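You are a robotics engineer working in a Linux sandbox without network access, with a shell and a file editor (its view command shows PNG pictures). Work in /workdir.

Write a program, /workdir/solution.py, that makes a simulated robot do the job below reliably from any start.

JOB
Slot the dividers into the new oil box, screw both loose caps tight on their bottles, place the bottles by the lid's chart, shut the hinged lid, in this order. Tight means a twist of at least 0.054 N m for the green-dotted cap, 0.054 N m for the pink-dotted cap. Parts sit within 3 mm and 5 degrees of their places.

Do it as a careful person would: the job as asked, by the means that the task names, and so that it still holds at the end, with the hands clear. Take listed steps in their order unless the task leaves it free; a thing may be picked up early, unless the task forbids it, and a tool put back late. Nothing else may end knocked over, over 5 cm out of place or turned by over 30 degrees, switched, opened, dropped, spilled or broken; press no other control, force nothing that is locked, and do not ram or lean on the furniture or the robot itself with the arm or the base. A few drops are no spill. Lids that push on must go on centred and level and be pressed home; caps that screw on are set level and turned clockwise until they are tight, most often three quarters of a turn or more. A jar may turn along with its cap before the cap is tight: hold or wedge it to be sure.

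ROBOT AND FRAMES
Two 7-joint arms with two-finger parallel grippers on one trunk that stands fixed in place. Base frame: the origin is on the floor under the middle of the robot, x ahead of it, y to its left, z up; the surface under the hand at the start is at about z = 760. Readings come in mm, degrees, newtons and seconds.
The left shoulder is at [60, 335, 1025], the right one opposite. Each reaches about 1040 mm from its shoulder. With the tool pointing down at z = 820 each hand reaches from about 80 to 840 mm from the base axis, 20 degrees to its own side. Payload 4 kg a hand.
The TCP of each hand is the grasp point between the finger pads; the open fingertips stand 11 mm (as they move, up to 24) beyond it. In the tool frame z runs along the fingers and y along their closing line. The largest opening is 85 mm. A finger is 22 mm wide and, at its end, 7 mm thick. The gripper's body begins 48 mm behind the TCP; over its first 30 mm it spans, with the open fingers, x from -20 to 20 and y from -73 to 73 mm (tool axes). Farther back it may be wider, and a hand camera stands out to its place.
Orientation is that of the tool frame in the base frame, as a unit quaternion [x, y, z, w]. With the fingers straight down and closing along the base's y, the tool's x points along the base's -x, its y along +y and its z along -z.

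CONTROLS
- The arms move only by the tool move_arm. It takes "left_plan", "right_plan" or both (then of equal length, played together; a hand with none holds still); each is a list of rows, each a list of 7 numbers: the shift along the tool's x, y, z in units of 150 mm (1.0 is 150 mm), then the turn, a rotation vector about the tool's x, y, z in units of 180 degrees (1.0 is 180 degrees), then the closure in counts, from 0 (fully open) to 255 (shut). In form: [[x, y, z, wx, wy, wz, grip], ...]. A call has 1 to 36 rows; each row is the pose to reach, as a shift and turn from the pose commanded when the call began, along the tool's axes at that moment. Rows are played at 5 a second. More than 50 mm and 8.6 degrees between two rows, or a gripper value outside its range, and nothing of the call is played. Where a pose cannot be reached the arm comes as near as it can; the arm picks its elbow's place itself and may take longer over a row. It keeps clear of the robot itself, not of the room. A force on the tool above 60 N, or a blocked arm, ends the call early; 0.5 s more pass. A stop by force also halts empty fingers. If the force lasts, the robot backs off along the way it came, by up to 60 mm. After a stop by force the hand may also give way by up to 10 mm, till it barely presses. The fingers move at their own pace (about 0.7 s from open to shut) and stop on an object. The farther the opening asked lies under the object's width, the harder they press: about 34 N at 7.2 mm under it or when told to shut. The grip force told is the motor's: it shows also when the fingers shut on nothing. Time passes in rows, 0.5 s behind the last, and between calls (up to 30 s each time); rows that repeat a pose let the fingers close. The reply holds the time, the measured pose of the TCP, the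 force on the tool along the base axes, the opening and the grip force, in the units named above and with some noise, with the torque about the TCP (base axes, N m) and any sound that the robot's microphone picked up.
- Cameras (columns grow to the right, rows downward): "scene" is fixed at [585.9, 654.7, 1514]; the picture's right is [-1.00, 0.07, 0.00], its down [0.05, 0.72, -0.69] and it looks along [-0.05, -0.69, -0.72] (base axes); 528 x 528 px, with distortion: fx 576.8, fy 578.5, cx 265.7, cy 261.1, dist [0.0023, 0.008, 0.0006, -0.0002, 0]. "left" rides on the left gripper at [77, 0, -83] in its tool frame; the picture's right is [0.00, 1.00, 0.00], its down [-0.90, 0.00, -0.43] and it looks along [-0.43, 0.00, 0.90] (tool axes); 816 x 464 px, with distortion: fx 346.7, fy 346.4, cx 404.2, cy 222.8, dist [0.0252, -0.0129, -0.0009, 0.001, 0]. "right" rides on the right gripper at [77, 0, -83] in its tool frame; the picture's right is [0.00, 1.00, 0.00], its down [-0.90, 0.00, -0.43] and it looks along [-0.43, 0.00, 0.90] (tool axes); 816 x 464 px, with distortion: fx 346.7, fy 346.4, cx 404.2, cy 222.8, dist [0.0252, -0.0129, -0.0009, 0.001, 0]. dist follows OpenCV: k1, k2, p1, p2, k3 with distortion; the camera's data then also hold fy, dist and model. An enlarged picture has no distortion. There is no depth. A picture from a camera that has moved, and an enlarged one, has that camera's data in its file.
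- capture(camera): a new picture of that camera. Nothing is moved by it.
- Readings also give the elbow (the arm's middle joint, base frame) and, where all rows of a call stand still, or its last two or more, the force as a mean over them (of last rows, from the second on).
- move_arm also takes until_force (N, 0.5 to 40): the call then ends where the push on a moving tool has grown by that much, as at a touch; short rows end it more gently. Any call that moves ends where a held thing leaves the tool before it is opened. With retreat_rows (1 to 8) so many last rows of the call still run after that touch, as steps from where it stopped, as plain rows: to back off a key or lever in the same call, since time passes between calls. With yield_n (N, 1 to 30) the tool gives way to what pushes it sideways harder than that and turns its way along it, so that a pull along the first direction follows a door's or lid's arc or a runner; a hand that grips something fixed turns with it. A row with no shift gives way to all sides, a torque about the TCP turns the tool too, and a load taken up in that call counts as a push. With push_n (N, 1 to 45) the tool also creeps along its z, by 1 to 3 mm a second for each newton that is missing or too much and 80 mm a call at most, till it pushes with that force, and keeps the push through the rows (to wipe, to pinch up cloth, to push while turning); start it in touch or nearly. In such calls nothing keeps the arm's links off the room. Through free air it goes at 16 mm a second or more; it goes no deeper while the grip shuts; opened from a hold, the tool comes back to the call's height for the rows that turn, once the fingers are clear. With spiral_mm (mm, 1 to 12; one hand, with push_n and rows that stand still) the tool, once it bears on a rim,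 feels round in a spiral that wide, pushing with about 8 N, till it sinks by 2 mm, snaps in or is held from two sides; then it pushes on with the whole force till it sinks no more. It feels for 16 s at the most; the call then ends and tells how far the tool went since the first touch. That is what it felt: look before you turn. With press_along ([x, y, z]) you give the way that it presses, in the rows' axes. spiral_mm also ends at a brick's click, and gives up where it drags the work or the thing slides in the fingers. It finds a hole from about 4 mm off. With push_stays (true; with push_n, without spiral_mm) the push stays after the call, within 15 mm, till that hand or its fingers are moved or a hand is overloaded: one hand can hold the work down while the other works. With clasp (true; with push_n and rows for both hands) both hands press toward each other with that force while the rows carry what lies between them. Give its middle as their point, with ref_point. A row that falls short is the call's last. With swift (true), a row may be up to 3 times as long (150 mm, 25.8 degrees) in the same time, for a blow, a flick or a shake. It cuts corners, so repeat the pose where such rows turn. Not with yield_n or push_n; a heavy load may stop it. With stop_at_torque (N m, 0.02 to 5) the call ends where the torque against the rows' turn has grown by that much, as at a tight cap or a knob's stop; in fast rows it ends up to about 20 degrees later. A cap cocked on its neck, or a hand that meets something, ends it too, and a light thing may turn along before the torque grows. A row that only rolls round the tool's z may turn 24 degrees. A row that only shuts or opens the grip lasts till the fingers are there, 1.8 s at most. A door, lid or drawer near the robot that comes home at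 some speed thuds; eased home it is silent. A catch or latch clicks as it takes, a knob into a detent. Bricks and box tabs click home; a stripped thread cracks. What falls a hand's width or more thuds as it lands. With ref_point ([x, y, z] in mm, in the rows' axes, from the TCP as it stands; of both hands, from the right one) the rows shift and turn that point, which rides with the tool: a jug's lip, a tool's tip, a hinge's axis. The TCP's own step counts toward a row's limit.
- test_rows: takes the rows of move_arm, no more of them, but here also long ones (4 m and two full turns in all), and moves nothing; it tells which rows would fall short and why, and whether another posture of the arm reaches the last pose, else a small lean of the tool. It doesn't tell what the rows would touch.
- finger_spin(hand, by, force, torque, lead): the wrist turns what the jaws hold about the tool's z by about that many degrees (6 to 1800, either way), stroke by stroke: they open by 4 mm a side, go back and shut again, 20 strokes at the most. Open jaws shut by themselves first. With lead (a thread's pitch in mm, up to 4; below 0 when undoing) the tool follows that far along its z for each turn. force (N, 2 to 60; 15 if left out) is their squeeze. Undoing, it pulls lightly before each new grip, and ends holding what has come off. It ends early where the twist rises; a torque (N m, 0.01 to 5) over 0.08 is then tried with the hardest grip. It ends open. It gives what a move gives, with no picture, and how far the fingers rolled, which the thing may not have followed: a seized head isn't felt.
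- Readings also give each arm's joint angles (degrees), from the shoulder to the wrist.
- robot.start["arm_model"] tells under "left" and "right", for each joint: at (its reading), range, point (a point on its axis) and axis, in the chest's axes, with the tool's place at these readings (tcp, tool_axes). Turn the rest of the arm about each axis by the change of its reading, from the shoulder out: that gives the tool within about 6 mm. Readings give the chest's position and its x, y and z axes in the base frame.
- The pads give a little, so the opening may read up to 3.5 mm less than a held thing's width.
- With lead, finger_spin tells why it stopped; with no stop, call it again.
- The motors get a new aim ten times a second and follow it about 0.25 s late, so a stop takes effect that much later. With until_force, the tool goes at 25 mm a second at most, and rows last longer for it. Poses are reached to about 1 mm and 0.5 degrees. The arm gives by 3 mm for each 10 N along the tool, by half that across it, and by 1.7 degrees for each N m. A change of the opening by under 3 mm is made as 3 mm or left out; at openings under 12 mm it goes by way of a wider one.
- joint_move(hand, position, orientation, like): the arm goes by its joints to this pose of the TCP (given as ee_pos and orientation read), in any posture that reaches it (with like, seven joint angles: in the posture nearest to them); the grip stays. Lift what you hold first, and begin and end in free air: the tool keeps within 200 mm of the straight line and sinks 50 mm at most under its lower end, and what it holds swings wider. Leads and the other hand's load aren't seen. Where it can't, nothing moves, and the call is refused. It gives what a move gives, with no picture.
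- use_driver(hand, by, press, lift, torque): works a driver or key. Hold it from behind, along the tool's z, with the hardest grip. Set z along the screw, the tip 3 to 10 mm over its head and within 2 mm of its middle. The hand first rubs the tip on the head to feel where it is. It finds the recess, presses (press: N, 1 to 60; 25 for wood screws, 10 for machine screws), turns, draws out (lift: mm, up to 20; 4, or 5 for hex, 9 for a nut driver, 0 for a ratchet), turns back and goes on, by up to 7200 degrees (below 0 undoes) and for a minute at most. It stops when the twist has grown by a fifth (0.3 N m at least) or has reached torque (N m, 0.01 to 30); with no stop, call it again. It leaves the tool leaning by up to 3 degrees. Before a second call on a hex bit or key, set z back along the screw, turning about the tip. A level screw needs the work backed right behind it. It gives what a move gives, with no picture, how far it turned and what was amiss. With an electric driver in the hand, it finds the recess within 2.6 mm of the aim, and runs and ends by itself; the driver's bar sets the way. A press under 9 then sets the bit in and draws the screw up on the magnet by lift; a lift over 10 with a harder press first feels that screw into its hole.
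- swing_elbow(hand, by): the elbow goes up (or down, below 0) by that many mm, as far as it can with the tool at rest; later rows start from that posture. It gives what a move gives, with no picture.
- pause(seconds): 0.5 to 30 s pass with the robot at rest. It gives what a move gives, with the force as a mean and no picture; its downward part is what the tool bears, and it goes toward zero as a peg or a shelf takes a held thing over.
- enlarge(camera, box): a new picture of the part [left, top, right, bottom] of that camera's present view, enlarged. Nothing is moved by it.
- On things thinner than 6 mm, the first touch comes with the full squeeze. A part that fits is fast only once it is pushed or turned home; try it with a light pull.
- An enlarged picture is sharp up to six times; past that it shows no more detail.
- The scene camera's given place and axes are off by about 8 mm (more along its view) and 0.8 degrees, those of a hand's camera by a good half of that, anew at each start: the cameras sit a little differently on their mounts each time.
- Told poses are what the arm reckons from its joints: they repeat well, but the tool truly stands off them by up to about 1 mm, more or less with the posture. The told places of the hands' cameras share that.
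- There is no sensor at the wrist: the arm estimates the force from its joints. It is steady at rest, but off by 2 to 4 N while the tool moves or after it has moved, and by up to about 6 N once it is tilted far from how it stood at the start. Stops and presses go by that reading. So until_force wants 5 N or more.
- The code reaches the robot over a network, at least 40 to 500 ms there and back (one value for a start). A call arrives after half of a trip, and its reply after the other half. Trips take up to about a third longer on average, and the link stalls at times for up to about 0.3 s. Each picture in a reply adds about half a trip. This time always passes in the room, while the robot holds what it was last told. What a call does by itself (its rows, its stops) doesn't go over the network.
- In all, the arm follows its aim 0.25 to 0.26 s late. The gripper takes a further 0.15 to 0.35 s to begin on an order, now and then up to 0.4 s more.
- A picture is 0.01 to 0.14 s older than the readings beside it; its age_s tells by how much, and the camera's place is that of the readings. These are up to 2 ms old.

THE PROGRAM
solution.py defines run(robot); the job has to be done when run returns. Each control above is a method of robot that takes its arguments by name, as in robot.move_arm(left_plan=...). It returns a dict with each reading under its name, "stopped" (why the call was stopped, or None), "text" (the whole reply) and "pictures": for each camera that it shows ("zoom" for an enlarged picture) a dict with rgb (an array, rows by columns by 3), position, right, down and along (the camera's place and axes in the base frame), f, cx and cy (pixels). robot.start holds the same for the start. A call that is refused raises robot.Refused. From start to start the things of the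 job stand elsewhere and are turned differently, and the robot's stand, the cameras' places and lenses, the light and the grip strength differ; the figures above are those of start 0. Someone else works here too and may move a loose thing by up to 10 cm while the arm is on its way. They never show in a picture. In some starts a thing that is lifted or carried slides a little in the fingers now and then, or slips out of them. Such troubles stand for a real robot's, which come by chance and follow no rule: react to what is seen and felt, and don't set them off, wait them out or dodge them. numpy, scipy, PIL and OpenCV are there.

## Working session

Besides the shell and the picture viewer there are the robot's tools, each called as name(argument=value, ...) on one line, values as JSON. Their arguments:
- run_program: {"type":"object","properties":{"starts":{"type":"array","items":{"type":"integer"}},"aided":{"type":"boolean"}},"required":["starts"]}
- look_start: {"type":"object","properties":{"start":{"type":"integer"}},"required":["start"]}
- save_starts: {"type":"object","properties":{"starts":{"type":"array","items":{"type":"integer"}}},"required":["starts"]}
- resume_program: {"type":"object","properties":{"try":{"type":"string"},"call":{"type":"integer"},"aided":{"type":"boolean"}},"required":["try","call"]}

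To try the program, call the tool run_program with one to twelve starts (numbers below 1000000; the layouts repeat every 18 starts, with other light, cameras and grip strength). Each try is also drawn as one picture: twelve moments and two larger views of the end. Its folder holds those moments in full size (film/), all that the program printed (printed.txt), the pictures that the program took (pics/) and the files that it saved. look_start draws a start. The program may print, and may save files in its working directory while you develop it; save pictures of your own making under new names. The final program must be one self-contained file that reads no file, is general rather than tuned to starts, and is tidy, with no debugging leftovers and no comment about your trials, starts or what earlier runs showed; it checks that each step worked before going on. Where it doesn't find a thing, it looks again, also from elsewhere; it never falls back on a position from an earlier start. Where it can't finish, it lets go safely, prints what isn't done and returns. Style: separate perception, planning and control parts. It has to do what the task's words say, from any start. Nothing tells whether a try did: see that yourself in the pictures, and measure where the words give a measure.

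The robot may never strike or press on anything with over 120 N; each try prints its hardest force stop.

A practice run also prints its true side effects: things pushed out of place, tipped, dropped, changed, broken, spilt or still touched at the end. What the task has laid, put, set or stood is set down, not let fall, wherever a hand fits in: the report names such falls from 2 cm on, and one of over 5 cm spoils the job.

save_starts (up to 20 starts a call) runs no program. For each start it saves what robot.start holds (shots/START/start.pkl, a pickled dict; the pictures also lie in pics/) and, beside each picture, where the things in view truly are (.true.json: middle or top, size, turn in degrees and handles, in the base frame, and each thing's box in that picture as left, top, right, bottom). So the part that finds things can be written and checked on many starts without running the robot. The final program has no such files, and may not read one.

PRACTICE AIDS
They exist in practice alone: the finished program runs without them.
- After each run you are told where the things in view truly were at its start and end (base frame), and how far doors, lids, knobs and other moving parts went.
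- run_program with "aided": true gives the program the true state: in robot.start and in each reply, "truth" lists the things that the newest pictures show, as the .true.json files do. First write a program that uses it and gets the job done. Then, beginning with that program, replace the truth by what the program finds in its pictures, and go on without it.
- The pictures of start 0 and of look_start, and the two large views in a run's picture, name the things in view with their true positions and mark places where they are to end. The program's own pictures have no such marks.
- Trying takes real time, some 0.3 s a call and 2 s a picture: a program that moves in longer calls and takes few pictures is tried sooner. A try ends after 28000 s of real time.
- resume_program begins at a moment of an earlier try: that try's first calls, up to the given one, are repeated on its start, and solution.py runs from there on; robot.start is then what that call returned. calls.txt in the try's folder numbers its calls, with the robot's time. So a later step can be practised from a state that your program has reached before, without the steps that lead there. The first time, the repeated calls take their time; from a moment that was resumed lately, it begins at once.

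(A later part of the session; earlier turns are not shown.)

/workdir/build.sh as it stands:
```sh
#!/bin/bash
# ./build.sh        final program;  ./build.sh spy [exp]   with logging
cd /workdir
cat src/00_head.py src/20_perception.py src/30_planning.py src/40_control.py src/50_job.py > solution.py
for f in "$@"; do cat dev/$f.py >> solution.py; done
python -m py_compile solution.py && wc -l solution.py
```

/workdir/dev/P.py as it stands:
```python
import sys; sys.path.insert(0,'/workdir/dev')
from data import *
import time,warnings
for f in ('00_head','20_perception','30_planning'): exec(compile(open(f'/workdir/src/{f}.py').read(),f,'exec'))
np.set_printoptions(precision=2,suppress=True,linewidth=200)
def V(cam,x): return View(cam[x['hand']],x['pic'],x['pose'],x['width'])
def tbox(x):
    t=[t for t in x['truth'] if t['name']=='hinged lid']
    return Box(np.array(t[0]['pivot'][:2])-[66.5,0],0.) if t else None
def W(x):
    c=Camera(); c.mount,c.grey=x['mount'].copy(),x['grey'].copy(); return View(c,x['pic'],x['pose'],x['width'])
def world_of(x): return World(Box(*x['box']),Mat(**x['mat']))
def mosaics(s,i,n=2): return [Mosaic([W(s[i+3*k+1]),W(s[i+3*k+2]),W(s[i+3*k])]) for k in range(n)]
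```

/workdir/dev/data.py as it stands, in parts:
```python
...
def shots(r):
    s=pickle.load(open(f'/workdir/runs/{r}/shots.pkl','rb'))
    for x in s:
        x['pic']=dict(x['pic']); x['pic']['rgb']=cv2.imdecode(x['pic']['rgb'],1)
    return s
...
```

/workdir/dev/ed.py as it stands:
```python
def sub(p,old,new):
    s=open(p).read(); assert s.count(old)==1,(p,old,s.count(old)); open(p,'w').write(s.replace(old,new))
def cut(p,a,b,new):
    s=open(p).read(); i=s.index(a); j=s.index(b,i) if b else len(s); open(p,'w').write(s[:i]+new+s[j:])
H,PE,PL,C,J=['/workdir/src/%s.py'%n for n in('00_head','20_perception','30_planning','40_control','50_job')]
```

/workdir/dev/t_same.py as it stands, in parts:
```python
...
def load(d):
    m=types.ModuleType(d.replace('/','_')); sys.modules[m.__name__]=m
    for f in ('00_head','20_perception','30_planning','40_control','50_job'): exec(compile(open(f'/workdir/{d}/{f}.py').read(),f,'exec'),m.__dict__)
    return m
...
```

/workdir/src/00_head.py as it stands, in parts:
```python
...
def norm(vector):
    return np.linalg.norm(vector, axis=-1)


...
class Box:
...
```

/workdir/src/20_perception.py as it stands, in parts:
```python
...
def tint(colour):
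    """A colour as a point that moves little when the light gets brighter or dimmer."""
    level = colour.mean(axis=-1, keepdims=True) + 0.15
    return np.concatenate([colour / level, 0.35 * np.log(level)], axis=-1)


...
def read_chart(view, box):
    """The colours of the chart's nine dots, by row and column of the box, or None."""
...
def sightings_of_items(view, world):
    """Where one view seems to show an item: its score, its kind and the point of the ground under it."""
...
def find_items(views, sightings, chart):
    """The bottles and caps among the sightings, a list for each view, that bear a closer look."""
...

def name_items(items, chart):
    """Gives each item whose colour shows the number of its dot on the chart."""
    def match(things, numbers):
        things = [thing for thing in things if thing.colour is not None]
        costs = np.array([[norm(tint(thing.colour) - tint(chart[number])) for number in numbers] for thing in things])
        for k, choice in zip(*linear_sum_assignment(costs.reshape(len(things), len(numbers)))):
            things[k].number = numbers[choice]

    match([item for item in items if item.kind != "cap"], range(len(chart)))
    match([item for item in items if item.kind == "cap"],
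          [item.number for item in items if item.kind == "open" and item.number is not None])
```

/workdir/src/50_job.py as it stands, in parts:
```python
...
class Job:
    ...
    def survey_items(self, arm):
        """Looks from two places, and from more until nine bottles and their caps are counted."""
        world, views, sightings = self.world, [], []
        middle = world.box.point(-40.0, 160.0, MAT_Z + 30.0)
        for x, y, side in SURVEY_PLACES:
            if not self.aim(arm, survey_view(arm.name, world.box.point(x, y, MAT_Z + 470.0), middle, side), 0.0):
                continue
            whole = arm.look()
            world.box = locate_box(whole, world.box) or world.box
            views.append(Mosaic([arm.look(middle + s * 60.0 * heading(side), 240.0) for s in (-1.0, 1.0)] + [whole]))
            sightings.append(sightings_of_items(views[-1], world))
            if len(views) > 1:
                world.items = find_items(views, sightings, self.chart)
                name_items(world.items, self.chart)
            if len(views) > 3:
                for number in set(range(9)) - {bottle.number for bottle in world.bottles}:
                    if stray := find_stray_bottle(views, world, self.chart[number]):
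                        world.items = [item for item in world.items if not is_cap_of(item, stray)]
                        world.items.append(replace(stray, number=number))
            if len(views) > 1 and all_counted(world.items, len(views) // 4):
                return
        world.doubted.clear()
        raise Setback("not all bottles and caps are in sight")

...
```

```bash
cd /workdir; cat dev/ed.py; cat src/30_planning.py
```

```text
def sub(p,old,new):
    s=open(p).read(); assert s.count(old)==1,(p,old,s.count(old)); open(p,'w').write(s.replace(old,new))
def cut(p,a,b,new):
    s=open(p).read(); i=s.index(a); j=s.index(b,i) if b else len(s); open(p,'w').write(s[:i]+new+s[j:])
H,PE,PL,C,J=['/workdir/src/%s.py'%n for n in('00_head','20_perception','30_planning','40_control','50_job')]

# ======================================================================================
# Planning
# ======================================================================================

SHOULDER = {"left": np.array([60.0, 335.0, 1025.0]), "right": np.array([60.0, -335.0, 1025.0])}
UPPER_ARM, FOREARM, WRIST_TO_TCP = 421.0, 314.4, 309.5
WRIST_RANGE = (265.0, 712.0)            # distance from the shoulder at which the arm is at ease
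ROLL_RANGE = 160.0                      # either way from the direction in which the arm points
JAW_CLEARANCE = 12.0                    # the jaws come down this much wider than the thing
PINCH_OPENING = DIVIDER_HEIGHT + 10.0
HANDS_MEET = np.array([500.0, -20.0, MAT_Z])    # where both arms work together with most ease


def best_of(plans, complaint):
    """Of pairs of a merit and a plan, the best plan."""
    if not plans:
        raise Setback(complaint)
    return max(plans, key=lambda plan: plan[0])[1]


def first(options, complaint):
    for option in options:
        return option
    raise Setback(complaint)


def item_shape(item):
    """Points on a bottle or cap."""
    across = np.linalg.svd(item.axis[None])[2][1:]
    ring = np.array([heading(a)[:2] for a in range(0, 360, 45)]) @ across * item.radius
    return np.vstack([item.base + h * item.axis + ring for h in np.linspace(0.0, HEIGHT[item.kind], 4)])


def divider_shape(divider):
    return divider.middle + lattice(-divider.half * [1, 0, 1], divider.half * [1, 0, 1], 12.0) @ divider.axes.T


def top_edge(shape):
    """Of a divider's shape, the two ends of the edge that belongs on top."""
    return shape.reshape(-1, 4, 3)[[0, -1], -1]


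def between(start, goal, shift=15.0, turn=8.0):
    """Poses on the straight way from one pose to the other, the first left out."""
    change = goal - start
    swing = np.hypot(abs(change[3]) + abs(change[5]), change[4])
    count = int(max(1, np.ceil(norm(change[:3]) / shift), np.ceil(swing / turn)))
    return [start + change * k / count for k in range(1, count + 1)]


def tray(middle, frame, half):
    """The five boards of the box or of its lid, each as middle, axes and half size."""
    boards = []
    for axis, end in ((0, 1), (0, -1), (1, 1), (1, -1), (2, 1)):
        size = half.copy()
        size[axis] = WALL / 2 if axis < 2 else (FLOOR_Z - MAT_Z) / 2
        boards.append((middle + end * (half[axis] - size[axis]) * frame[:, axis], frame, size))
    return boards


class Obstacles:
    """What stands on the table, as blocks and cylinders, but for the thing that is handled."""

    def __init__(self, world, without=None):
        box, self.mat, self.failed = world.box, world.mat, world.failed
        self.blocks = [board for block in box.blocks(world.lid) for board in tray(*block)] + world.holders
        self.blocks += [(divider.middle, divider.axes, divider.half + [0.0, 1.2, 0.0])
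                        for divider in world.dividers + box.slots()[:world.seated] if divider is not without]
        self.cylinders = []
        for item in world.items:
            if item is not without:
                self.cylinders.append((item.base, item.axis, CAP_RADIUS, HEIGHT[item.kind]))
                if item.kind != "cap":
                    self.cylinders.append((item.base, item.axis, BODY_RADIUS, 37.0))

    def distance(self, points):
        """How far each point is from the nearest thing (the table and the mat aside)."""
        gaps = [np.abs((points - middle) @ frame) - half for middle, frame, half in self.blocks]
        for base, axis, radius, length in self.cylinders:
            along = (points - base) @ axis
            out = norm(points - base - along[:, None] * axis)
            gaps.append(np.c_[out - radius, np.abs(along - length / 2) - length / 2, np.full(len(out), -1e3)])
        gaps = np.array(gaps)
        return (norm(np.maximum(gaps, 0.0)) + np.minimum(gaps.max(axis=2), 0.0)).min(axis=0)

    def clearance(self, shape, hand_poses, enough=30.0):
        """The least gap that a shape, riding with the tool, leaves at these poses."""
        points = np.vstack([from_tool(p, shape) for p in hand_poses])
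        ground = np.where(self.mat.margin(points) > -2.0, MAT_Z, TABLE_Z)
        if np.any(points[:, 2] < ground - 0.5):
            return -10.0
        points = points[points[:, 2] < RIM_Z + LID_LENGTH + enough]
        return min(enough, self.distance(points).min()) if len(points) else enough


def facing(hand, point):
    return azimuth(point[:3] - SHOULDER[hand])


def unwound(hand, hand_pose):
    """The same pose, its side given by the angle that keeps the wrist nearest to mid-range."""
    middle = facing(hand, hand_pose)
    return pose(hand_pose[:3], middle + wrap(hand_pose[3] - middle), *hand_pose[4:])


def wrist_and_elbow(hand, hand_pose):
    """Where they are, from the shoulder, when the elbow is as high as it can be."""
    wrist = hand_pose[:3] - WRIST_TO_TCP * axes(hand_pose)[:, 2] - SHOULDER[hand]
    span = norm(wrist)
    rise = (np.arcsin(wrist[2] / span)
            + np.arccos(np.clip((UPPER_ARM ** 2 + span ** 2 - FOREARM ** 2) / (2 * UPPER_ARM * span), -1.0, 1.0)))
    return wrist, UPPER_ARM * (np.cos(rise) * heading(azimuth(wrist)) + np.sin(rise) * UP)


def in_reach(hand, hand_pose, roll=ROLL_RANGE, bend=12.0):
    """Whether the arm takes that pose well away from its limits and from straight joints."""
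    wrist, elbow = wrist_and_elbow(hand, hand_pose)
    forearm, tool, outward = (wrist - elbow) / FOREARM, axes(hand_pose)[:, 2], heading(azimuth(wrist))
    inward = forearm[2] * outward - (forearm @ outward) * UP
    bent = np.arccos(np.clip(forearm @ tool, -1.0, 1.0))
    return bool(WRIST_RANGE[0] < norm(wrist) < WRIST_RANGE[1] and elbow @ outward > 80.0
                and bend < np.degrees(bent) < 113.0 and tool @ inward > -0.5 * np.sin(bent)
                and abs(hand_pose[3] - facing(hand, hand_pose)) <= roll)


def drawn_into_reach(hand, hand_pose):
    """The pose, shifted toward or away from the shoulder as far as the arm's length needs it."""
    wrist = wrist_and_elbow(hand, hand_pose)[0]
    limits = np.sqrt(np.maximum(np.add(WRIST_RANGE, (-10.0, 10.0)) ** 2 - wrist[2] ** 2, 0.0))
    return shifted(hand_pose, (np.clip(norm(wrist[:2]), *limits) - norm(wrist[:2])) * heading(azimuth(wrist)))


def route(hand, obstacles, shape, start, goal, margin):
    """Up, across and down again, as low as the way is free."""
    for height in max(start[2], goal[2]) + np.r_[0.0:90.0:5.0, 90.0:300.0:15.0]:
        corners = [raised(p, height - p[2]) for p in (start, goal)]
        across = [drawn_into_reach(hand, p) for p in corners[:1] + between(*corners, 20.0, 12.0)]
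        if obstacles.clearance(shape, across) >= margin:
            break
    way = [start] + corners + [goal]
    way = [p for a, b in zip(way, way[1:]) if norm(b - a) > 0.5 for p in between(a, b, 44.0, 7.9)]
    return [drawn_into_reach(hand, p) for p in way[:-1]] + [goal]


def viewpoint(target, side, lean, distance, tilt=0.0):
    """The pose in which the hand's camera looks straight at the target from that far."""
    attitude = pose(np.zeros(3), side, lean, tilt)
    return shifted(attitude, target - axes(attitude) @ (CAMERA_AT + distance * CAMERA_ALONG))


def reachable_viewpoint(hand, world, target, side, lean, distance):
    """That viewpoint, slanted away from the shoulder and drawn back as far as it has to be."""
    obstacles, shape = Obstacles(world), hand_shape(85.0)
    outward = np.radians(side - facing(hand, target))
    for extra, slant in product((0.0, 30.0, 60.0), (0.0, 8.0, 16.0, 24.0, 32.0, 40.0, -10.0, -20.0)):
        view = unwound(hand, viewpoint(target, side, lean + slant * np.cos(outward), distance + extra,
                                       -slant * np.sin(outward)))
        if in_reach(hand, view) and obstacles.clearance(shape, [view]) > 15.0:
            return view
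    return None


def end_views(hand, world, cap):
    """Poses from which the hand's camera has a clear sight of one end of a lying cap."""
    obstacles = Obstacles(world, cap)
    ends = sorted(azimuth(cap.axis) + np.array([0.0, 180.0]), key=lambda end: abs(wrap(end - facing(hand, cap.middle))))
    for lean, end, turn in product((-20.0, -5.0), ends, (0.0, 25.0, -25.0)):
        view = reachable_viewpoint(hand, world, cap.middle, end + turn, lean, 200.0)
        if view is not None:
            sight = unit(from_tool(view, CAMERA_AT) - cap.middle)
            line = cap.middle + np.outer(np.arange(15.0, 200.0, 5.0), sight)
            if abs(sight @ cap.axis) > 0.45 and obstacles.distance(line).min() > 8.0:
                yield view


def calibration_views(hand, world):
    """Poses that show the box from all round, near and far, and in different parts of the picture."""
    middle, way = world.box.point(0.0, 0.0, RIM_Z), 1.0 if hand == "right" else -1.0
    for turn, lean, distance, aside in ((140, 0, 270, 90), (140, 0, 270, -90), (50, 15, 200, 0), (-40, 15, 330, 60),
                                        (-130, 0, 220, -70), (-130, 0, 220, 70)):
        side = facing(hand, middle) + way * turn
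        yield reachable_viewpoint(hand, world, middle + aside * heading(side + 90.0), side, lean, distance)


def survey_view(hand, eye, target, side):
    """A pose with the camera near `eye` that has the target in the clear part of the picture."""
    changes = product((0.0, -40.0, 40.0, 80.0, 120.0), (0.0, 40.0, 80.0), (0.0, 20.0, -20.0))
    for out, drop, turn in sorted(changes, key=lambda change: abs(change[0]) + 1.5 * change[1] + 2.5 * abs(change[2])):
        camera = eye + out * heading(facing(hand, eye)) - drop * UP
        sight = unit(target - camera) @ rotation((side + turn) * UP)
        attitude = pose(np.zeros(3), side + turn, np.degrees(np.arctan2(sight[0], -sight[2])) + 14.0,
                        np.degrees(np.arcsin(sight[1])) / 2)
        view = unwound(hand, shifted(attitude, camera - axes(attitude) @ CAMERA_AT))
        if in_reach(hand, view):
            return view
    return None


def pad_reach(lean):
    """How far below the TCP the lowest corner of a pad is at that lean."""
    return TIP * np.cos(np.radians(lean)) + PAD_HALF * np.sin(np.radians(abs(lean)))


def jaw_clearance(world, item):
    return JAW_CLEARANCE / 2 if item.upright and world.box.holds(item.base) else JAW_CLEARANCE


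def pad_line(item):
    """How near to its base the pads may come: they take bottles by the cap or neck."""
    return {"bottle": 44.0, "open": 42.0, "cap": 2.5}[item.kind]


def grasp_from_above(item, side, lean, shallow=0.0):
    point = item.middle + (pad_line(item) - HEIGHT[item.kind] / 2 + shallow + pad_reach(lean)) * UP
    return pose(point - 18.0 * np.sin(np.radians(lean)) * heading(side), side, lean)


def grasp_astride(item, way, slant, line, spare):
    """The jaws astride an item that lies or leans, the camera toward its top (way 1) or its base (-1).

    The hand is at that slant to the item. The pads stay that far from its base and from its underside.
    """
    yaw = azimuth(item.axis)
    across = np.cross(item.axis, heading(yaw + 90.0))
    point = item.base + (line + pad_reach(slant)) * item.axis + (spare - item.radius + pad_reach(90.0 - slant)) * across
    return pose(point, yaw + 90.0 * (1.0 - way), way * (slant - item.tilt))


def grasp_by_ends(item, turn, lean, aside):
    """The jaws on the two ends of a lying item."""
    attitude = pose(item.middle + aside * heading(azimuth(item.axis) + 90.0), azimuth(item.axis) + turn, lean)
    beyond = (item.radius - 2.0 - PAD_HALF * np.sin(np.radians(abs(lean)))) / np.cos(np.radians(lean))
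    return backed(attitude, fingertip(HEIGHT[item.kind]) - beyond)


def moved_with(grasp, before, after):
    """The same grasp of an item that is not quite where it was."""
    turn = wrap(azimuth(after.axis) - azimuth(before.axis)) if before.lying else 0.0
    return pose(after.middle + rotation(turn * UP) @ (grasp[:3] - before.middle), grasp[3] + turn, *grasp[4:])


def delivery(grasp, point, target, side, lean):
    """The pose that brings a point of the thing, taken in that grasp, to the target.

    The point lies in the thing's middle plane, which the jaws have drawn to their own middle.
    """
    attitude = pose(np.zeros(3), side, lean)
    return shifted(attitude, target - axes(attitude) @ (in_tool(grasp, point) * [1, 0, 1]))


def rate(hand, obstacles, shape, hand_pose, rise=60.0, roll=ROLL_RANGE):
    """The gap that the hand keeps on its way down to that pose, less where it has failed; None out of reach."""
    if not (in_reach(hand, hand_pose, roll) and in_reach(hand, raised(hand_pose, rise), roll)):
        return None
    failures = sum(norm(failed[:3] - hand_pose[:3]) < 8.0 and abs(wrap(2 * (failed[3] - hand_pose[3]))) < 40.0
                   for failed in obstacles.failed)
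    return obstacles.clearance(shape, [raised(hand_pose, h) for h in np.linspace(0.0, rise, 4)], 12.0) - 5.0 * failures


def best_side(hand, obstacles, item, clearance, lean, shallow=0.0):
    """Of the grasps from above, the one with the most room and the least twist of the wrist, with its merit."""
    shape, options = hand_shape(2 * CAP_RADIUS + clearance), []
    for side in np.arange(-180.0, 180.0, 15.0):
        option = unwound(hand, grasp_from_above(item, side, lean, shallow))
        gap = rate(hand, obstacles, shape, option)
        if gap is not None and gap > 0.5:
            options.append((gap - abs(option[3] - facing(hand, option)) / 45.0, option))
    return max(options, key=lambda option: option[0], default=(-np.inf, None))


def plan_transfer(hand, world, item, target):
    """A grasp of a standing item and the pose that stands it at the target; or None."""
    obstacles, there, plans = Obstacles(world, item), replace(item, base=target), []
    for lean in (0.0, 10.0, 18.0, 26.0):
        merit_down, down = best_side(hand, obstacles, there, jaw_clearance(world, there), lean)
        if down is not None:
            merit_up, up = best_side(hand, obstacles, item, jaw_clearance(world, item), lean)
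            if up is not None:
                plans.append((min(merit_up, merit_down) - lean / 10.0, (up, down)))
    return max(plans, key=lambda plan: plan[0], default=(0.0, None))[1]


def plan_upright_grasp(hand, world, item):
    """A grasp from straight above, a shallow one where the mat's edge is in the way; or None."""
    obstacles = Obstacles(world, item)
    for shallow in (0.0, MAT_Z - TABLE_Z - 1.0):
        _, grasp = best_side(hand, obstacles, item, JAW_CLEARANCE, 0.0, shallow)
        if grasp is not None:
            return grasp
    return None

< truncated lines 298-301 >
...in(np.radians(lean)) * heading(side), side, lean)


def leans_for_slot(world, slot):
    """The leans at which the right hand can bring a divider into the slot, each with its merit."""
    obstacles, shape = Obstacles(world), hand_shape(12.0)
    gaps = {lean: rate("right", obstacles, shape, unwound("right", grasp_divider(slot, slot.yaw, lean)), roll=166.0)
            for lean in (0.0, 10.0, -10.0, 20.0, -20.0, 28.0, -28.0)}
    return {lean: gap - abs(lean) / 4.0 for lean, gap in gaps.items() if gap is not None and gap > -1.0}


def best_lean(world, slot, most=90.0):
    """Of those leans, the best one that is no more than that."""
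    leans = leans_for_slot(world, slot)
    return best_of([(merit, lean) for lean, merit in leans.items() if lean <= most], "the slot is out of reach")


def plan_divider(world, divider, slot):
    """A grasp of a standing divider that will do for the slot too, the camera at its outer end."""
    obstacles, shape, plans = Obstacles(world, divider), hand_shape(24.0), []
    for (lean, merit), flip in product(leans_for_slot(world, slot).items(), (0.0, 180.0)):
        up = unwound("right", grasp_divider(divider, divider.yaw + flip, lean))
        down = unwound("right", grasp_divider(slot, slot.yaw, lean))
        gap = rate("right", obstacles, shape, up)
        if gap is not None and gap > -1.0:
            plans.append((min(merit, gap - abs(lean) / 4.0) - abs(up[3] - down[3]) / 90.0, up))
    return best_of(plans, "no free grasp of the divider")


def holding_level(load, top, yaw):
    """The pose in which the right hand holds a divider level, the middle of its top edge at that point."""
    ends = top_edge(load)
    edge = ends[1] - ends[0]
    attitude = pose(top, yaw, np.degrees(np.arctan(edge[2] / edge[0])))
    return unwound("right", shifted(attitude, -axes(attitude) @ ends.mean(axis=0)))


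def plan_to_square_up(world, divider, load, side):
    """The pose that stands the divider, as the right hand holds it, on a bare part of the mat."""
    obstacles, shape, plans = Obstacles(world, divider), np.vstack([hand_shape(DIVIDER_THICKNESS), load]), []
    places = (-10.0, -100.0, 0.0), (-10.0, -120.0, 0.0), (-100.0, -20.0, 90.0)
    for (x, y, turn), flip in product(places, (0.0, 180.0)):
        down = holding_level(load, world.box.point(x, y, MAT_Z + DIVIDER_HEIGHT), world.box.yaw + turn + flip)
        gap = rate("right", obstacles, shape, down, roll=166.0)
        if gap is not None and gap > 3.0:
            plans.append((gap - abs(down[3] - side) / 45.0, down))
    return best_of(plans, "no free place for the divider")


def next_divider(world, slot):
    """The divider to take next: one that leans or lies on the box, else one that fits, standing rather than flat."""
    def rank(divider):
        in_the_way = abs(divider.roll) not in (0.0, 90.0) or world.box.holds(divider.middle)
        return in_the_way, divider.length == slot.length, not divider.roll

    return best_of([(rank(d), d) for d in world.dividers if d.roll or d.length == slot.length],
                   "no divider for the next slot is in sight")


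def pinch_at(divider, along, flip):
    """The jaws astride a fallen divider: their tips on the mat or, on a steep one, higher than a holder."""
    tips = MAT_Z if abs(divider.roll) > 45.0 else max(divider.top[2] - 10.0, MAT_Z + HOLDER_HALF[2] + 5.0)
    point = np.r_[divider.middle[:2], tips + TIP] + along * heading(divider.yaw)
    return unwound("right", pose(point, divider.yaw + flip))


def plan_pinch(world, divider, reach):
    """The pinch with the most room, up to that far from the divider's middle."""
    obstacles, shape, plans = Obstacles(world, divider), hand_shape(PINCH_OPENING), []
    for along, flip in product(np.linspace(-reach, reach, 21), (0.0, 180.0)):
        pinch = pinch_at(divider, along, flip)
        gap = rate("right", obstacles, shape, pinch)
        if gap is not None:
            plans.append((min(gap, 6.0) - abs(along) / 30.0 - abs(pinch[3] - facing("right", pinch)) / 180.0, pinch))
    return best_of(plans, "the divider is out of reach")


def lies_clear(world, divider):
    """Whether a divider lies flat on the bare mat, with room for the jaws at its middle."""
    obstacles = Obstacles(world, divider)
    return bool(abs(divider.roll) == 90.0 and obstacles.distance(divider_shape(divider)).min() > 3.0
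                and obstacles.clearance(hand_shape(PINCH_OPENING), [pinch_at(divider, 0.0, 0.0)]) > 2.0)


def plan_to_lay_flat(world, divider):
    """A pinch of a divider that lies on or near something, and the pose that lays it on the bare mat."""
    obstacles, plans = Obstacles(world, divider), []
    pinch, shape = plan_pinch(world, divider, divider.length / 2), hand_shape(PINCH_OPENING)
    along = in_tool(pinch, divider.middle)[0]
    for spot, side in product(lattice((-120.0, -200.0, MAT_Z), (40.0, -20.0, MAT_Z), 15.0), (0.0, 90.0, 180.0, -90.0)):
        laid = Divider(world.box.place(spot) + divider.half[1] * UP, world.box.yaw + side, divider.length, 90.0)
        room = min(obstacles.distance(divider_shape(laid)).min(), world.mat.margin(divider_shape(laid)).min())
        if room > 6.0:
            down = pinch_at(laid, -along, 0.0)
            room = min(room, *(rate("right", obstacles, shape, p) or 0.0 for p in (down, pinch_at(laid, 0.0, 0.0))))
            plans.append((min(room, 12.0) - norm(down[:3] - pinch[:3]) / 100.0 - abs(down[3] - pinch[3]) / 90.0, down))
    return pinch, best_of(plans, "no free place for the divider")


def plan_handover(world, divider, pinch):
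    """Where the right hand offers a pinched divider, slanting up to the left; the left hand's pose
    at that end; and the roll with which it then brings the right edge to the top."""
    middle = world.box.point(-60.0, -95.0, MAT_Z + 95.0)
    offer = delivery(pinch, divider.middle, middle, -90.0, -30.0)
    way = np.sign((axes(offer) @ axes(pinch).T @ divider.axes[:, 2])[0])
    end = middle - (divider.length / 2 - 20.0 + TIP) * axes(offer)[:, 0]
    return offer, pose(end, 90.0 * (way - 1.0), 0.0, -60.0 * way), 90.0 * way


def plans_to_hold(world, item, grasp):
    """Ways for the right hand to hold the body of a bottle that hangs in the left hand.

    Each is the left hand's pose, and the right hand's poses in waiting and at the bottle.
    """
    obstacles, shape = Obstacles(world, item), hand_shape(45.0)
    front, right = -BOX_HALF - 35.0
    places = (front, 50.0), (front, 10.0), (front, -30.0), (-50.0, right), (-10.0, right)
    spots = sorted((world.box.point(x, y, MAT_Z) for x, y in places), key=lambda spot: norm(spot - HANDS_MEET))
    for lift, side, spot in product((60.0, 85.0), (90.0, 75.0), spots):
        base = spot + lift * UP
        left = delivery(grasp, item.base, base, side, 0.0)
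        hold = pose(base + 17.0 * UP, side, 85.0)
        waiting, hold = backed(hold, 130.0), backed(hold, 13.0)
        if (in_reach("left", left) and in_reach("right", hold) and in_reach("right", waiting)
                and obstacles.clearance(shape, [waiting, *between(waiting, hold, 40.0)]) > 6.0):
            yield left, waiting, hold


def free_spots(world, item, room=24.0):
    """Places on the mat, in the left hand's reach, where the item could stand with room around it; nearest first."""
    mat = world.mat
    spots = lattice((*-mat.half, MAT_Z), (*mat.half, MAT_Z), 14.0) @ rotation(mat.yaw * UP).T + np.r_[mat.centre, 0.0]
    spots = spots[(mat.margin(spots) > 22.0) & (norm((spots - SHOULDER["left"])[:, :2]) < WRIST_RANGE[1] - 35.0)
                  & (world.box.local(spots)[:, 1] > -BOX_HALF[1] - 40.0)]
    obstacles = Obstacles(world, item)
    gaps = np.min([obstacles.distance(spots + h * UP) for h in (10.0, 50.0, 110.0)], axis=0)
    spots = spots[gaps > item.radius + room]
    return spots[np.argsort(norm(spots - item.middle))]


def room_to_turn(world, bottle, place):
    """Whether the left hand can turn all the way round on the bottle, were it to stand there."""
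    sides = facing("left", place) + np.arange(-ROLL_RANGE, ROLL_RANGE + 1.0, 20.0)
    poses = [grasp_from_above(Item("bottle", place, UP), side, 0.0) for side in sides]
    return (in_reach("left", raised(poses[1], 60.0))
            and Obstacles(world, bottle).clearance(hand_shape(2 * CAP_RADIUS + JAW_CLEARANCE), poses) > 2.5)


def has_room(hand, obstacles, width, hand_pose, gap=0.5):
    """Whether the hand, opened for a thing of that width, can come down to the pose."""
    return (rate(hand, obstacles, hand_shape(width + JAW_CLEARANCE), unwound(hand, hand_pose), 45.0) or 0.0) > gap


def turns_to_upright(hand, obstacles, item, spots):
    """Pairs of poses that hold an item by its cap: as it lies or leans, and standing at one of the spots."""
    holds = sorted(product((1.0, -1.0), (68.0, 58.0, 45.0, 30.0, 10.0)), key=lambda hold: abs(hold[1] - item.tilt))
    for spare, (way, slant) in product((2.5, item.radius - 5.0), holds):
        flat = unwound(hand, grasp_astride(item, way, slant, pad_line(item), spare))
        if abs(flat[4]) > 46.0 or way * slant < -46.0 or not has_room(hand, obstacles, 2 * CAP_RADIUS, flat):
            continue
        for spot, turn in product(spots, sorted(range(-160, 181, 20), key=abs)):
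            erect = unwound(hand, delivery(flat, item.base, spot, flat[3] + turn, way * slant))
            turning = between(raised(flat, 50.0), raised(erect, 30.0), 100.0, 15.0)
            if (all(in_reach(hand, p, 125.0, 25.0) for p in reversed(turning))
                    and has_room(hand, obstacles, 2 * CAP_RADIUS, erect, 3.0)):
                yield flat, erect


def laid_at(item, spot, yaw):
    return replace(item, base=spot + item.radius * UP - HEIGHT[item.kind] / 2 * heading(yaw), axis=heading(yaw))


def plans_to_right(hand, world, item):
    """Pairs of a grasp and a pose that stand a fallen item up, or lay an overturned cap on its side."""
    obstacles, spots = Obstacles(world, item), free_spots(world, item)
    if item.overturned:
        for spot, yaw in product(spots[:60:12], np.arange(0.0, 360.0, 45.0)):
            for flat, erect in turns_to_upright(hand, obstacles, laid_at(item, spot, yaw), [item.top]):
                yield erect, flat
    else:
        yield from turns_to_upright(hand, obstacles, item, spots[:80:5])


def can_be_righted(world, item, moved):
    """Whether the left hand could turn the item, once it has been moved like that."""
    later = replace(world, items=[moved if other is item else other for other in world.items])
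    return any(plans_to_right("left", later, moved))


def grasps_of_fallen(item):
    """Grasps from above on the body of an item that lies or leans. With each come the item's width
    there and the lean at which the hand then holds it level."""
    line = min(HEIGHT[item.kind] / 2, 22.0) - PAD_HALF
    slants = [slant for slant in item.tilt + np.array([0.0, 20.0, -20.0]) if abs(slant - 90.0) < 35.0]
    for spare, slant, aside, way in product((2.5, item.radius - 5.0), slants, (0.0, -5.0, 5.0, -8.0, 8.0), (1.0, -1.0)):
        yield grasp_astride(item, way, slant, line + aside, spare), 2 * item.radius, way * (slant - 90.0)
    for aside, lean, turn in product((0.0, 4.0, -4.0), (0.0, 20.0, -20.0), (90.0, -90.0) if item.lying else ()):
        yield grasp_by_ends(item, turn, lean, aside), HEIGHT[item.kind], lean


def plan_to_move_fallen(hand, world, item):
    """A grasp of a fallen item, the pose that lays it where it is easily stood up, and its width; or None."""
    obstacles = Obstacles(world, item)
    grasps = [grasp for grasp in grasps_of_fallen(item) if has_room(hand, obstacles, grasp[1], grasp[0])][:2]
    for spot, turn in product(free_spots(world, item)[::3] if grasps else (), (70.0, -70.0, 100.0, -100.0)):
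        yaw = facing("left", spot) + turn
        laid = laid_at(item, spot, yaw)
        unchanged = norm(laid.middle - item.middle) < 15.0 and laid.axis @ item.axis > 0.9
        if unchanged or obstacles.distance(item_shape(laid)).min() < 15.0:
            continue
        for grasp, width, lean in grasps:
            down = unwound(hand, delivery(grasp, item.middle, laid.middle, grasp[3] + yaw - azimuth(item.axis), lean))
            if (has_room(hand, obstacles, width, down, 5.0)
                    and all(can_be_righted(world, item, laid_at(item, spot, yaw + error)) for error in (-10.0, 10.0))):
                return unwound(hand, grasp), down, width
    return None


def plans_to_set_aside(world, item, spots):
    """A standing item, with pairs of poses in which the left hand takes it to one of the spots."""
    for spot in islice(spots, 8):
        plan = plan_transfer("left", world, item, spot + item.overturned * HEIGHT[item.kind] * UP)
        if plan is not None:
            yield item, *plan


def plans_to_make_room(world, item):
    """Ways to set aside an overturned cap itself, or one of the standing things near the item."""
    def gap(other):
        return norm((item_shape(item) - other.middle)[:, :2]).min()

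    if item.overturned:
        spots = (spot for spot in free_spots(world, item, 35.0)[::3]
                 if can_be_righted(world, item, replace(item, base=spot + HEIGHT[item.kind] * UP)))
        yield from plans_to_set_aside(world, item, spots)
    for other in sorted(world.items, key=gap):
        if other is not item and (other.upright or other.overturned) and gap(other) < 60.0:
            spots = (spot for spot in free_spots(world, other) if norm(spot - item.middle) > 110.0)
            yield from plans_to_set_aside(world, other, spots)


def lid_path(box, side, offset):
    """Poses and openings with which the open jaws, astride the lid, swing it shut.

    The far finger pushes the lid over; then the lid sinks onto the near one and rides it down.
    """
    path = []
    for angle in np.arange(LID_OPEN, 3.9, -2.0):
        slant = np.interp(angle, [0.0, 50.0, 70.0], [45.0, 40.0, 28.0])
        attitude = pose(np.zeros(3), box.yaw + side, 0.0, -slant * np.sign(side))
        along = axes(attitude)[:, 2]
        across = np.cross(along, box.axes[:, 1])
        across *= np.sign(across[2])
        lip, back = (box.lid_point(angle, LID_LENGTH, offset, out) for out in (0.0, LID_DEPTH))
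        opening = np.interp(angle, [20.0, 40.0, 62.0, 80.0], [85.0, 58.0, 58.0, 85.0])
        bite = np.interp(angle, [4.0, 14.0, 60.0, 90.0], [4.0, 15.0, 15.0, 11.0])
        pushing = np.clip((angle - 50.0) / 6.0, 0.0, 1.0)
        middle = pushing * (back @ across - opening / 2) + (1 - pushing) * (lip @ across + opening / 2)
        depth = (max(lip @ along, back @ along) + bite) - fingertip(opening)
        point = lip + (middle - lip @ across) * across + (depth - lip @ along) * along
        path.append((shifted(attitude, point), opening))
        if angle == LID_OPEN:
            path = [(shifted(path[0][0], gap * across), opening) for gap in (12.0, 8.0, 4.0, 0.0)]
    return path + [(shifted(path[-1][0], -gap * across), opening) for gap in (2.0, 4.0, 6.0)]
```

```bash
cd /workdir; cat src/40_control.py; sed -n 1,75p src/00_head.py
```

```text
# ======================================================================================
# Control
# ======================================================================================

EASY_POSTURE = [0.0, 20.0, 0.0, 80.0, 0.0, 80.0, 0.0]


def closure(opening):
    return float(np.clip(255.0 * (1.0 - opening / 85.0), 0.0, 255.0))


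class Arm:
    """One arm. Rows count from the pose last commanded, so that pose is tracked here: each call
    ends a little off it at random, and a small filter averages those readings."""

    def __init__(self, robot, name):
        self.robot, self.name = robot, name
        self.reply, self.camera = robot.start, Camera()
        self.opening = self.width
        self.load = None                # points of the thing held, in the tool frame
        self.origin = None              # the pose in which it can be put back
        self.pose = pose(np.zeros(3), facing(name, self.read("ee_pos")))
        self.resync()

    def read(self, key):
        return np.array(self.reply[f"{self.name}_{key}"], float)

    @property
    def width(self):
        return float(self.read("gripper_width"))

    def measured(self):
        """The pose as last read."""
        side, pitch, roll = Rotation.from_quat(self.read("orientation")).as_euler("ZYX", degrees=True)
        return pose(self.read("ee_pos"), self.pose[3] + wrap(side - self.pose[3]), -pitch, wrap(roll - 180.0))

    def resync(self):
        self.pose = self.measured()
        self.axes = axes(self.pose)
        self.doubt_shift, self.doubt_turn = 100.0, 10.0

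    def look(self, target=None, half=None):
        """A picture from the hand's camera; with a target, enlarged to that far on either side."""
        self.reply = self.robot.pause(seconds=0.5)
        hand_pose = self.measured()
        if target is None:
            picture = self.robot.capture(camera=self.name)["pictures"][self.name]
        else:
            box = zoom_box(self.robot.start["pictures"][self.name], hand_pose, target, half)
            picture = self.robot.enlarge(camera=self.name, box=box)["pictures"]["zoom"]
        return View(self.camera, picture, hand_pose, self.width)

    def rows(self, poses, openings):
        return [[*map(float, (p[:3] - self.pose[:3]) @ self.axes / 150.0),
                 *map(float, rotation_vector(self.axes.T @ axes(p)) / 180.0),
                 closure(opening)] for p, opening in zip(poses, openings)]

    def send(self, rows, **options):
        self.reply = self.robot.move_arm(**{f"{self.name}_plan": rows}, **options)

    def play(self, poses, openings, **options):
        """One call of move_arm. Tells whether the last pose was reached."""
        self.send(self.rows(poses, openings), **options)
        start, goal = self.pose, poses[-1]
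        self.opening = openings[-1]
        self.pose = (start + goal) / 2
        found = self.measured()
        miss, twist = found[:3] - goal[:3], rotation_vector(axes(found) @ axes(goal).T)
        if self.reply["stopped"] or "push_n" in options or norm(miss) > 4.0 or norm(twist) > 2.5:
            self.resync()
            return False
        self.pose, self.axes = goal.copy(), axes(goal)
        self.doubt_shift += np.radians(norm(goal[:3] - start[:3])) ** 2 * self.doubt_turn + 0.002
        gain = self.doubt_shift / (self.doubt_shift + 0.16)
        self.pose[:3] += gain * miss
        self.doubt_shift *= 1.0 - gain
        if norm(goal[3:] - start[3:]) > 1.0:
            gain = self.doubt_turn / (self.doubt_turn + 0.09)
            self.axes = rotation(gain * twist) @ self.axes
            self.doubt_turn = self.doubt_turn * (1.0 - gain) + 0.001
        return True

    def follow(self, goals, opening=None, shift=45.0, turn=8.0, **options):
        """Goes through the poses, as far as it gets. Tells whether the last one was reached."""
        poses = [p for a, b in zip([self.pose, *goals], goals) for p in between(a, b, shift, turn)]
        opening = self.opening if opening is None else opening
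        while poses:
            poses, count = between(self.pose, poses[0], 49.0, 8.4) + poses[1:], 1
            while count < min(36, len(poses)) and np.abs(poses[count] - self.pose)[3:].sum() < 175.0:
                count += 1
            arrived = self.play(poses[:count], [opening] * count, **options)
            poses = poses[count:]
            if self.load is not None and self.width < 1.0:
                self.load = None
                raise Setback("the thing slipped out of the fingers")
            if self.reply["stopped"]:
                return False
        return arrived

    def move(self, goals, opening=None, **options):
        """Like follow, in free air: the last pose has to be reached."""
        for _ in range(3):
            if self.follow(goals, opening, **options):
                return
            if self.reply["stopped"]:
                raise Setback(self.reply["stopped"])
            goals = goals[-1:]
        raise OutOfReach("a pose is out of reach")

    def lower(self, goal, expected, force=6.0, step=5.0):
        """Goes slowly until it touches or arrives. Tells how far above the goal it ended.

        The force reading can jump by itself, so a touch higher up than expected is tried once more.
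        """
        self.follow([goal], shift=step, until_force=force)
        if self.read("ee_pos")[2] - goal[2] > expected:
            self.rise(3.0)
            self.follow([goal], shift=step, until_force=force)
        return self.read("ee_pos")[2] - goal[2]

    def press(self, force):
        """Pushes along the tool with that force. Tells at what height it came to rest."""
        self.send([[0.0] * 6 + [closure(self.opening)]] * 5, push_n=force)
        self.resync()
        return self.pose[2]

    def feel_height(self, point, side, lean, force):
        """Presses with shut fingers on the point. Tells how far above it they came to rest."""
        touch = pose(point + pad_reach(lean) * UP - 18.0 * np.sin(np.radians(lean)) * heading(side), side, lean)
        self.move([raised(touch, 14.0)], 0.0)
        height = self.lower(raised(touch, -8.0), 10.5, force, 3.0) - 8.0
        self.rise(30.0)
        return height

    def rise(self, height):
        """Straight up from where the hand is, whatever it was told last."""
        self.resync()
        self.move([raised(self.pose, height)])

    def roll(self, degrees, step, **options):
        """Turns the tool about its own axis; clockwise, seen from behind, is positive."""
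        turns = np.linspace(0.0, degrees, int(np.ceil(abs(degrees) / step)) + 1)[1:]
        self.send([[0.0] * 5 + [float(turn) / 180.0, closure(self.opening)] for turn in turns], **options)
        self.pose[3] -= degrees * (0.5 if self.reply["stopped"] else 1.0)
        self.resync()

    def jaws(self, opening):
        self.opening = opening
        self.send([[0.0] * 6 + [closure(opening)]])

    def grasp(self, points, *widths):
        """Shuts on a thing of one of those widths, which then rides with the tool."""
        self.jaws(0.0)
        if not any(max(1.0, width - 3.5) < self.width < width + 1.5 for width in widths):
            raise Setback(f"the jaws closed to {self.width:.1f} mm on a thing {widths[0]:.0f} mm wide")
        self.origin = self.measured()
        self.load = in_tool(self.origin, points)

    def held(self):
        """Where the points of the thing held are now."""
        return from_tool(self.measured(), self.load)

    def take_over(self, other, width):
        """Shuts on the thing that the other hand holds, which then lets go."""
        self.grasp(other.held(), width)
        self.origin = raised(self.origin, MAT_Z - self.held()[:, 2].min())
        other.release(20.0)

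    def release(self, extra):
        self.load = None
        self.jaws(self.width + extra)

    def can_follow(self, goals):
        poses = [p for a, b in zip([self.pose, *goals], goals) for p in between(a, b, 200.0, 30.0)]
        reply = self.robot.test_rows(**{f"{self.name}_plan": self.rows(poses[:36], [self.opening] * 36)})
        return not reply.get(f"{self.name} hand would fall short")

    def travel(self, world, goal, opening=None, without=None):
        """Goes to the pose over whatever stands in the way; with a load, closely and slowly."""
        self.raise_elbow()
        shape, margin, step = hand_shape(max(self.width, opening or 0.0)), 10.0, 45.0
        if self.load is not None:
            shape, margin, step = np.vstack([shape, self.load]), 13.0, 15.0
        self.move(route(self.name, Obstacles(world, without), shape, self.pose, goal, margin), opening, shift=step)

    def raise_elbow(self):
        """Turning the wrist lets the elbow drift down and out; this brings it back up."""
        sunk = SHOULDER[self.name][2] + wrist_and_elbow(self.name, self.pose)[1][2] - self.read("elbow")[2]
        if sunk > 25.0:
            self.reply = self.robot.swing_elbow(hand=self.name, by=float(sunk))

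    @property
    def twisted(self):
        """Whether the shoulder or the wrist has flipped over."""
        joints = self.read("joint angles")
        return bool(abs(joints[0]) > 100.0 or abs(joints[2]) > 100.0 or abs(joints[4]) > 90.0 or joints[5] < 10.0)

    def swing_to(self, goal):
        """Goes to a pose in free air by its joints, ending in an easy posture."""
        self.reply = self.robot.joint_move(hand=self.name, position=goal[:3].tolist(), like=EASY_POSTURE,
                                           orientation=Rotation.from_matrix(axes(goal)).as_quat().tolist())
        self.pose = goal
        self.resync()

    def spin(self, degrees, torque, lead):
        """Turns a cap until the twist reaches that torque. Tells whether it did."""
        self.reply = self.robot.finger_spin(hand=self.name, by=degrees, force=25.0, torque=torque, lead=lead)
        self.opening = self.width
        self.resync()
        return "rose to the torque" in (self.reply["stopped"] or "")

"""Fill the oil box: slot the dividers, cap two bottles, place all nine by the chart, shut the lid.

The file has five parts: the shapes of the things, perception, planning, control and the job.
Lengths are in mm, angles in degrees, all in the robot's base frame unless said otherwise.
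"""
from collections import Counter
from contextlib import suppress
from dataclasses import dataclass, field, replace
from functools import partial
from itertools import cycle, islice, product

import cv2
import numpy as np
from scipy.ndimage import gaussian_filter1d, maximum_filter
from scipy.optimize import differential_evolution, least_squares, linear_sum_assignment
from scipy.spatial.transform import Rotation


# ======================================================================================
# Geometry and the shapes of the things
# ======================================================================================

UP = np.array([0.0, 0.0, 1.0])

TABLE_Z = 760.0
MAT_Z = TABLE_Z + 9.0
FLOOR_Z = MAT_Z + 5.0                   # the floor inside the box
RIM_Z = MAT_Z + 44.3
MAT_HALF = np.array([129.0, 277.0])     # front to back, side to side
BOX_HALF = np.array([66.0, 61.5])
WALL = 8.0
CELL_PITCH = np.array([39.6, 36.6])
HINGE_X = 66.5
LID_LENGTH, LID_DEPTH, LID_OPEN = 132.0, 46.0, 108.0
LID_TOP = 41.0                          # height of the shut lid over the rim, as a light press feels it
CHART_DEPTH, CHART_ROWS, CHART_PITCH, CHART_DOT = 41.0, (37.5, 68.0, 98.5), 33.0, 10.5

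LONG, SHORT = 122.0, 113.0              # long dividers have their notches up and go in first
DIVIDER_HEIGHT, DIVIDER_THICKNESS = 32.0, 3.0
HOLDER_HALF = np.array([40.0, 8.0, 10.0])

BODY_RADIUS, NECK_RADIUS, DROPPER_RADIUS = 12.5, 7.0, 6.4
CAP_RADIUS, DOT_RADIUS, MOUTH_RADIUS = 10.5, 8.3, 7.7
HEIGHT = {"bottle": 60.0, "open": 55.0, "cap": 17.0}
CAP_REST = 46.0                         # height of a cap's rim on the neck before it is turned

PAD_HALF, TIP = 11.0, 24.0              # half a pad's width; how far it reaches beyond the TCP
CAMERA_AT = np.array([77.0, 0.0, -83.0])
CAMERA_ALONG = np.array([-0.43, 0.0, 0.903])


class Setback(Exception):
    """An action went wrong in a way that a fresh look and another try may mend."""


class OutOfReach(Setback):
    """The arm fell short of a pose."""


class Unfinished(Exception):
    """A step of the job cannot be completed."""


def wrap(angle):
    return (angle + 180.0) % 360.0 - 180.0


def heading(angle):
    return np.array([np.cos(np.radians(angle)), np.sin(np.radians(angle)), 0.0])


def azimuth(vector):
    return float(np.degrees(np.arctan2(vector[1], vector[0])))
```

```bash
cd /workdir/dev; rm -rf ../old/src_0820; cp -r ../src ../old/src_0820; cat > /tmp/e.py <<'E'
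from ed import *
cut(PE,'def name_items(items, chart):','    match([item for item in items if item.kind != "cap"]','''def name_items(items, chart, camera):
    """Gives each item whose colour shows the number of its dot on the chart, be it in shade or in glare."""
    tints = tint(np.minimum(np.multiply.outer((0.7, 1.0, 1.4), chart), 255.0 / camera.grey))

    def match(things, numbers):
        things = [thing for thing in things if thing.colour is not None]
        costs = np.array([norm(tint(thing.colour) - tints[:, numbers]).min(axis=0) for thing in things])
        for k, choice in zip(*linear_sum_assignment(costs.reshape(len(things), len(numbers)))):
            things[k].number = numbers[choice]

''')
sub(J,'name_items(world.items, self.chart)','name_items(world.items, self.chart, arm.camera)')
sub(PL,'(-100.0, -20.0, 90.0)','(-100.0, -55.0, 90.0)')
E
PYTHONPATH=.:$PYTHONPATH python /tmp/e.py; tail -16 ../src/20_perception.py; grep -n "name_items" spy.py; cat > /tmp/v.py <<'E'
from P import *
import json
for r,i,n in (('035_start706',51,4),('035_start706',69,3),('035_start700',31,2)):
    s=shots(r); i=[k for k,x in enumerate(s) if x['tag']=='survey_items' and k>=i][0]
    x=[x for x in s if x['tag']=='look_at_chart'][-1]; chart=read_chart(W(x),Box(*x['box']))
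    w=world_of(s[i+4]); ms=mosaics(s,i,n); its=find_items(ms,[sightings_of_items(m,w) for m in ms],chart); name_items(its,chart,ms[0].camera)
    print([(t.kind,t.number,tuple(t.base[:2].round())) for t in its])
name_items([],chart,ms[0].camera); name_items([t for t in its if t.kind!='open'],chart,ms[0].camera)
L=[]
for st in range(18):
    T=json.load(open(glob.glob(f'/workdir/shots/{st}/pics/*scene*.true.json')[0])); T=T if isinstance(T,list) else T.get('things',T)
    lid=[t for t in T if t['name']=='hinged lid'][0]; c=np.array(lid['pivot'][:2])-[66.5,0]
    L+=[np.array(t['centre'][:2])-c for t in T if 'cap' in t['name'] or 'oil bottle' in t['name']]
L=np.array(L); print(L[np.argsort(L[:,1])[:8]])
E
PYTHONPATH=.:$PYTHONPATH python /tmp/v.py
```

```text
    return len(numbers) == 9 and None not in numbers and 0 <= kinds["cap"] - kinds["open"] <= spare


def name_items(items, chart, camera):
    """Gives each item whose colour shows the number of its dot on the chart, be it in shade or in glare."""
    tints = tint(np.minimum(np.multiply.outer((0.7, 1.0, 1.4), chart), 255.0 / camera.grey))

    def match(things, numbers):
        things = [thing for thing in things if thing.colour is not None]
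        costs = np.array([norm(tint(thing.colour) - tints[:, numbers]).min(axis=0) for thing in things])
        for k, choice in zip(*linear_sum_assignment(costs.reshape(len(things), len(numbers)))):
            things[k].number = numbers[choice]

    match([item for item in items if item.kind != "cap"], range(len(chart)))
    match([item for item in items if item.kind == "cap"],
          [item.number for item in items if item.kind == "open" and item.number is not None])
79:_trace_fn('name_items',lambda a,r:_fmt(sorted(a[0],key=lambda i:(i.kind,i.number or 0))))
[('bottle', 2, (np.float64(550.0), np.float64(201.0))), ('bottle', 0, (np.float64(610.0), np.float64(259.0))), ('bottle', 4, (np.float64(550.0), np.float64(317.0))), ('bottle', 6, (np.float64(610.0), np.float64(205.0))), ('open', 7, (np.float64(497.0), np.float64(190.0))), ('bottle', 1, (np.float64(402.0), np.float64(336.0))), ('bottle', 8, (np.float64(550.0), np.float64(263.0))), ('cap', 7, (np.float64(379.0), np.float64(178.0))), ('bottle', 3, (np.float64(493.0), np.float64(251.0))), ('cap', None, (np.float64(649.0), np.float64(427.0)))]
[('bottle', 0, (np.float64(610.0), np.float64(259.0))), ('bottle', 6, (np.float64(610.0), np.float64(205.0))), ('open', 7, (np.float64(497.0), np.float64(190.0))), ('bottle', 4, (np.float64(550.0), np.float64(317.0))), ('bottle', 2, (np.float64(550.0), np.float64(201.0))), ('bottle', 1, (np.float64(402.0), np.float64(337.0))), ('cap', 7, (np.float64(379.0), np.float64(178.0))), ('bottle', 8, (np.float64(550.0), np.float64(263.0))), ('bottle', 3, (np.float64(493.0), np.float64(251.0))), ('cap', None, (np.float64(648.0), np.float64(427.0)))]
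[('bottle', 2, (np.float64(551.0), np.float64(101.0))), ('bottle', 0, (np.float64(610.0), np.float64(159.0))), ('bottle', 6, (np.float64(610.0), np.float64(105.0))), ('bottle', 4, (np.float64(587.0), np.float64(302.0))), ('bottle', 1, (np.float64(470.0), np.float64(216.0))), ('bottle', 8, (np.float64(554.0), np.float64(145.0))), ('bottle', 5, (np.float64(637.0), np.float64(336.0))), ('open', 3, (np.float64(491.0), np.float64(159.0))), ('cap', 7, (np.float64(416.0), np.float64(78.0))), ('open', 7, (np.float64(455.0), np.float64(101.0))), ('cap', 3, (np.float64(425.0), np.float64(184.0)))]
[[ -99.5   23. ]
 [-162.5   38. ]
 [ -99.5   43. ]
 [-104.5   51. ]
 [-154.5   54. ]
 [-144.5   69. ]
 [-105.5   82. ]
 [-162.5   83. ]]
```

```bash
cd /workdir; ./build.sh; python dev/lint.py; grep -c "truth\|TRUE" solution.py; md5sum solution.py; cp solution.py old/solution_036.py
```

```text
2473 solution.py
undefined top self
undefined top self
long 0 trailing 0
0
6b781a741126588f03151cf49607e7a1  solution.py
```

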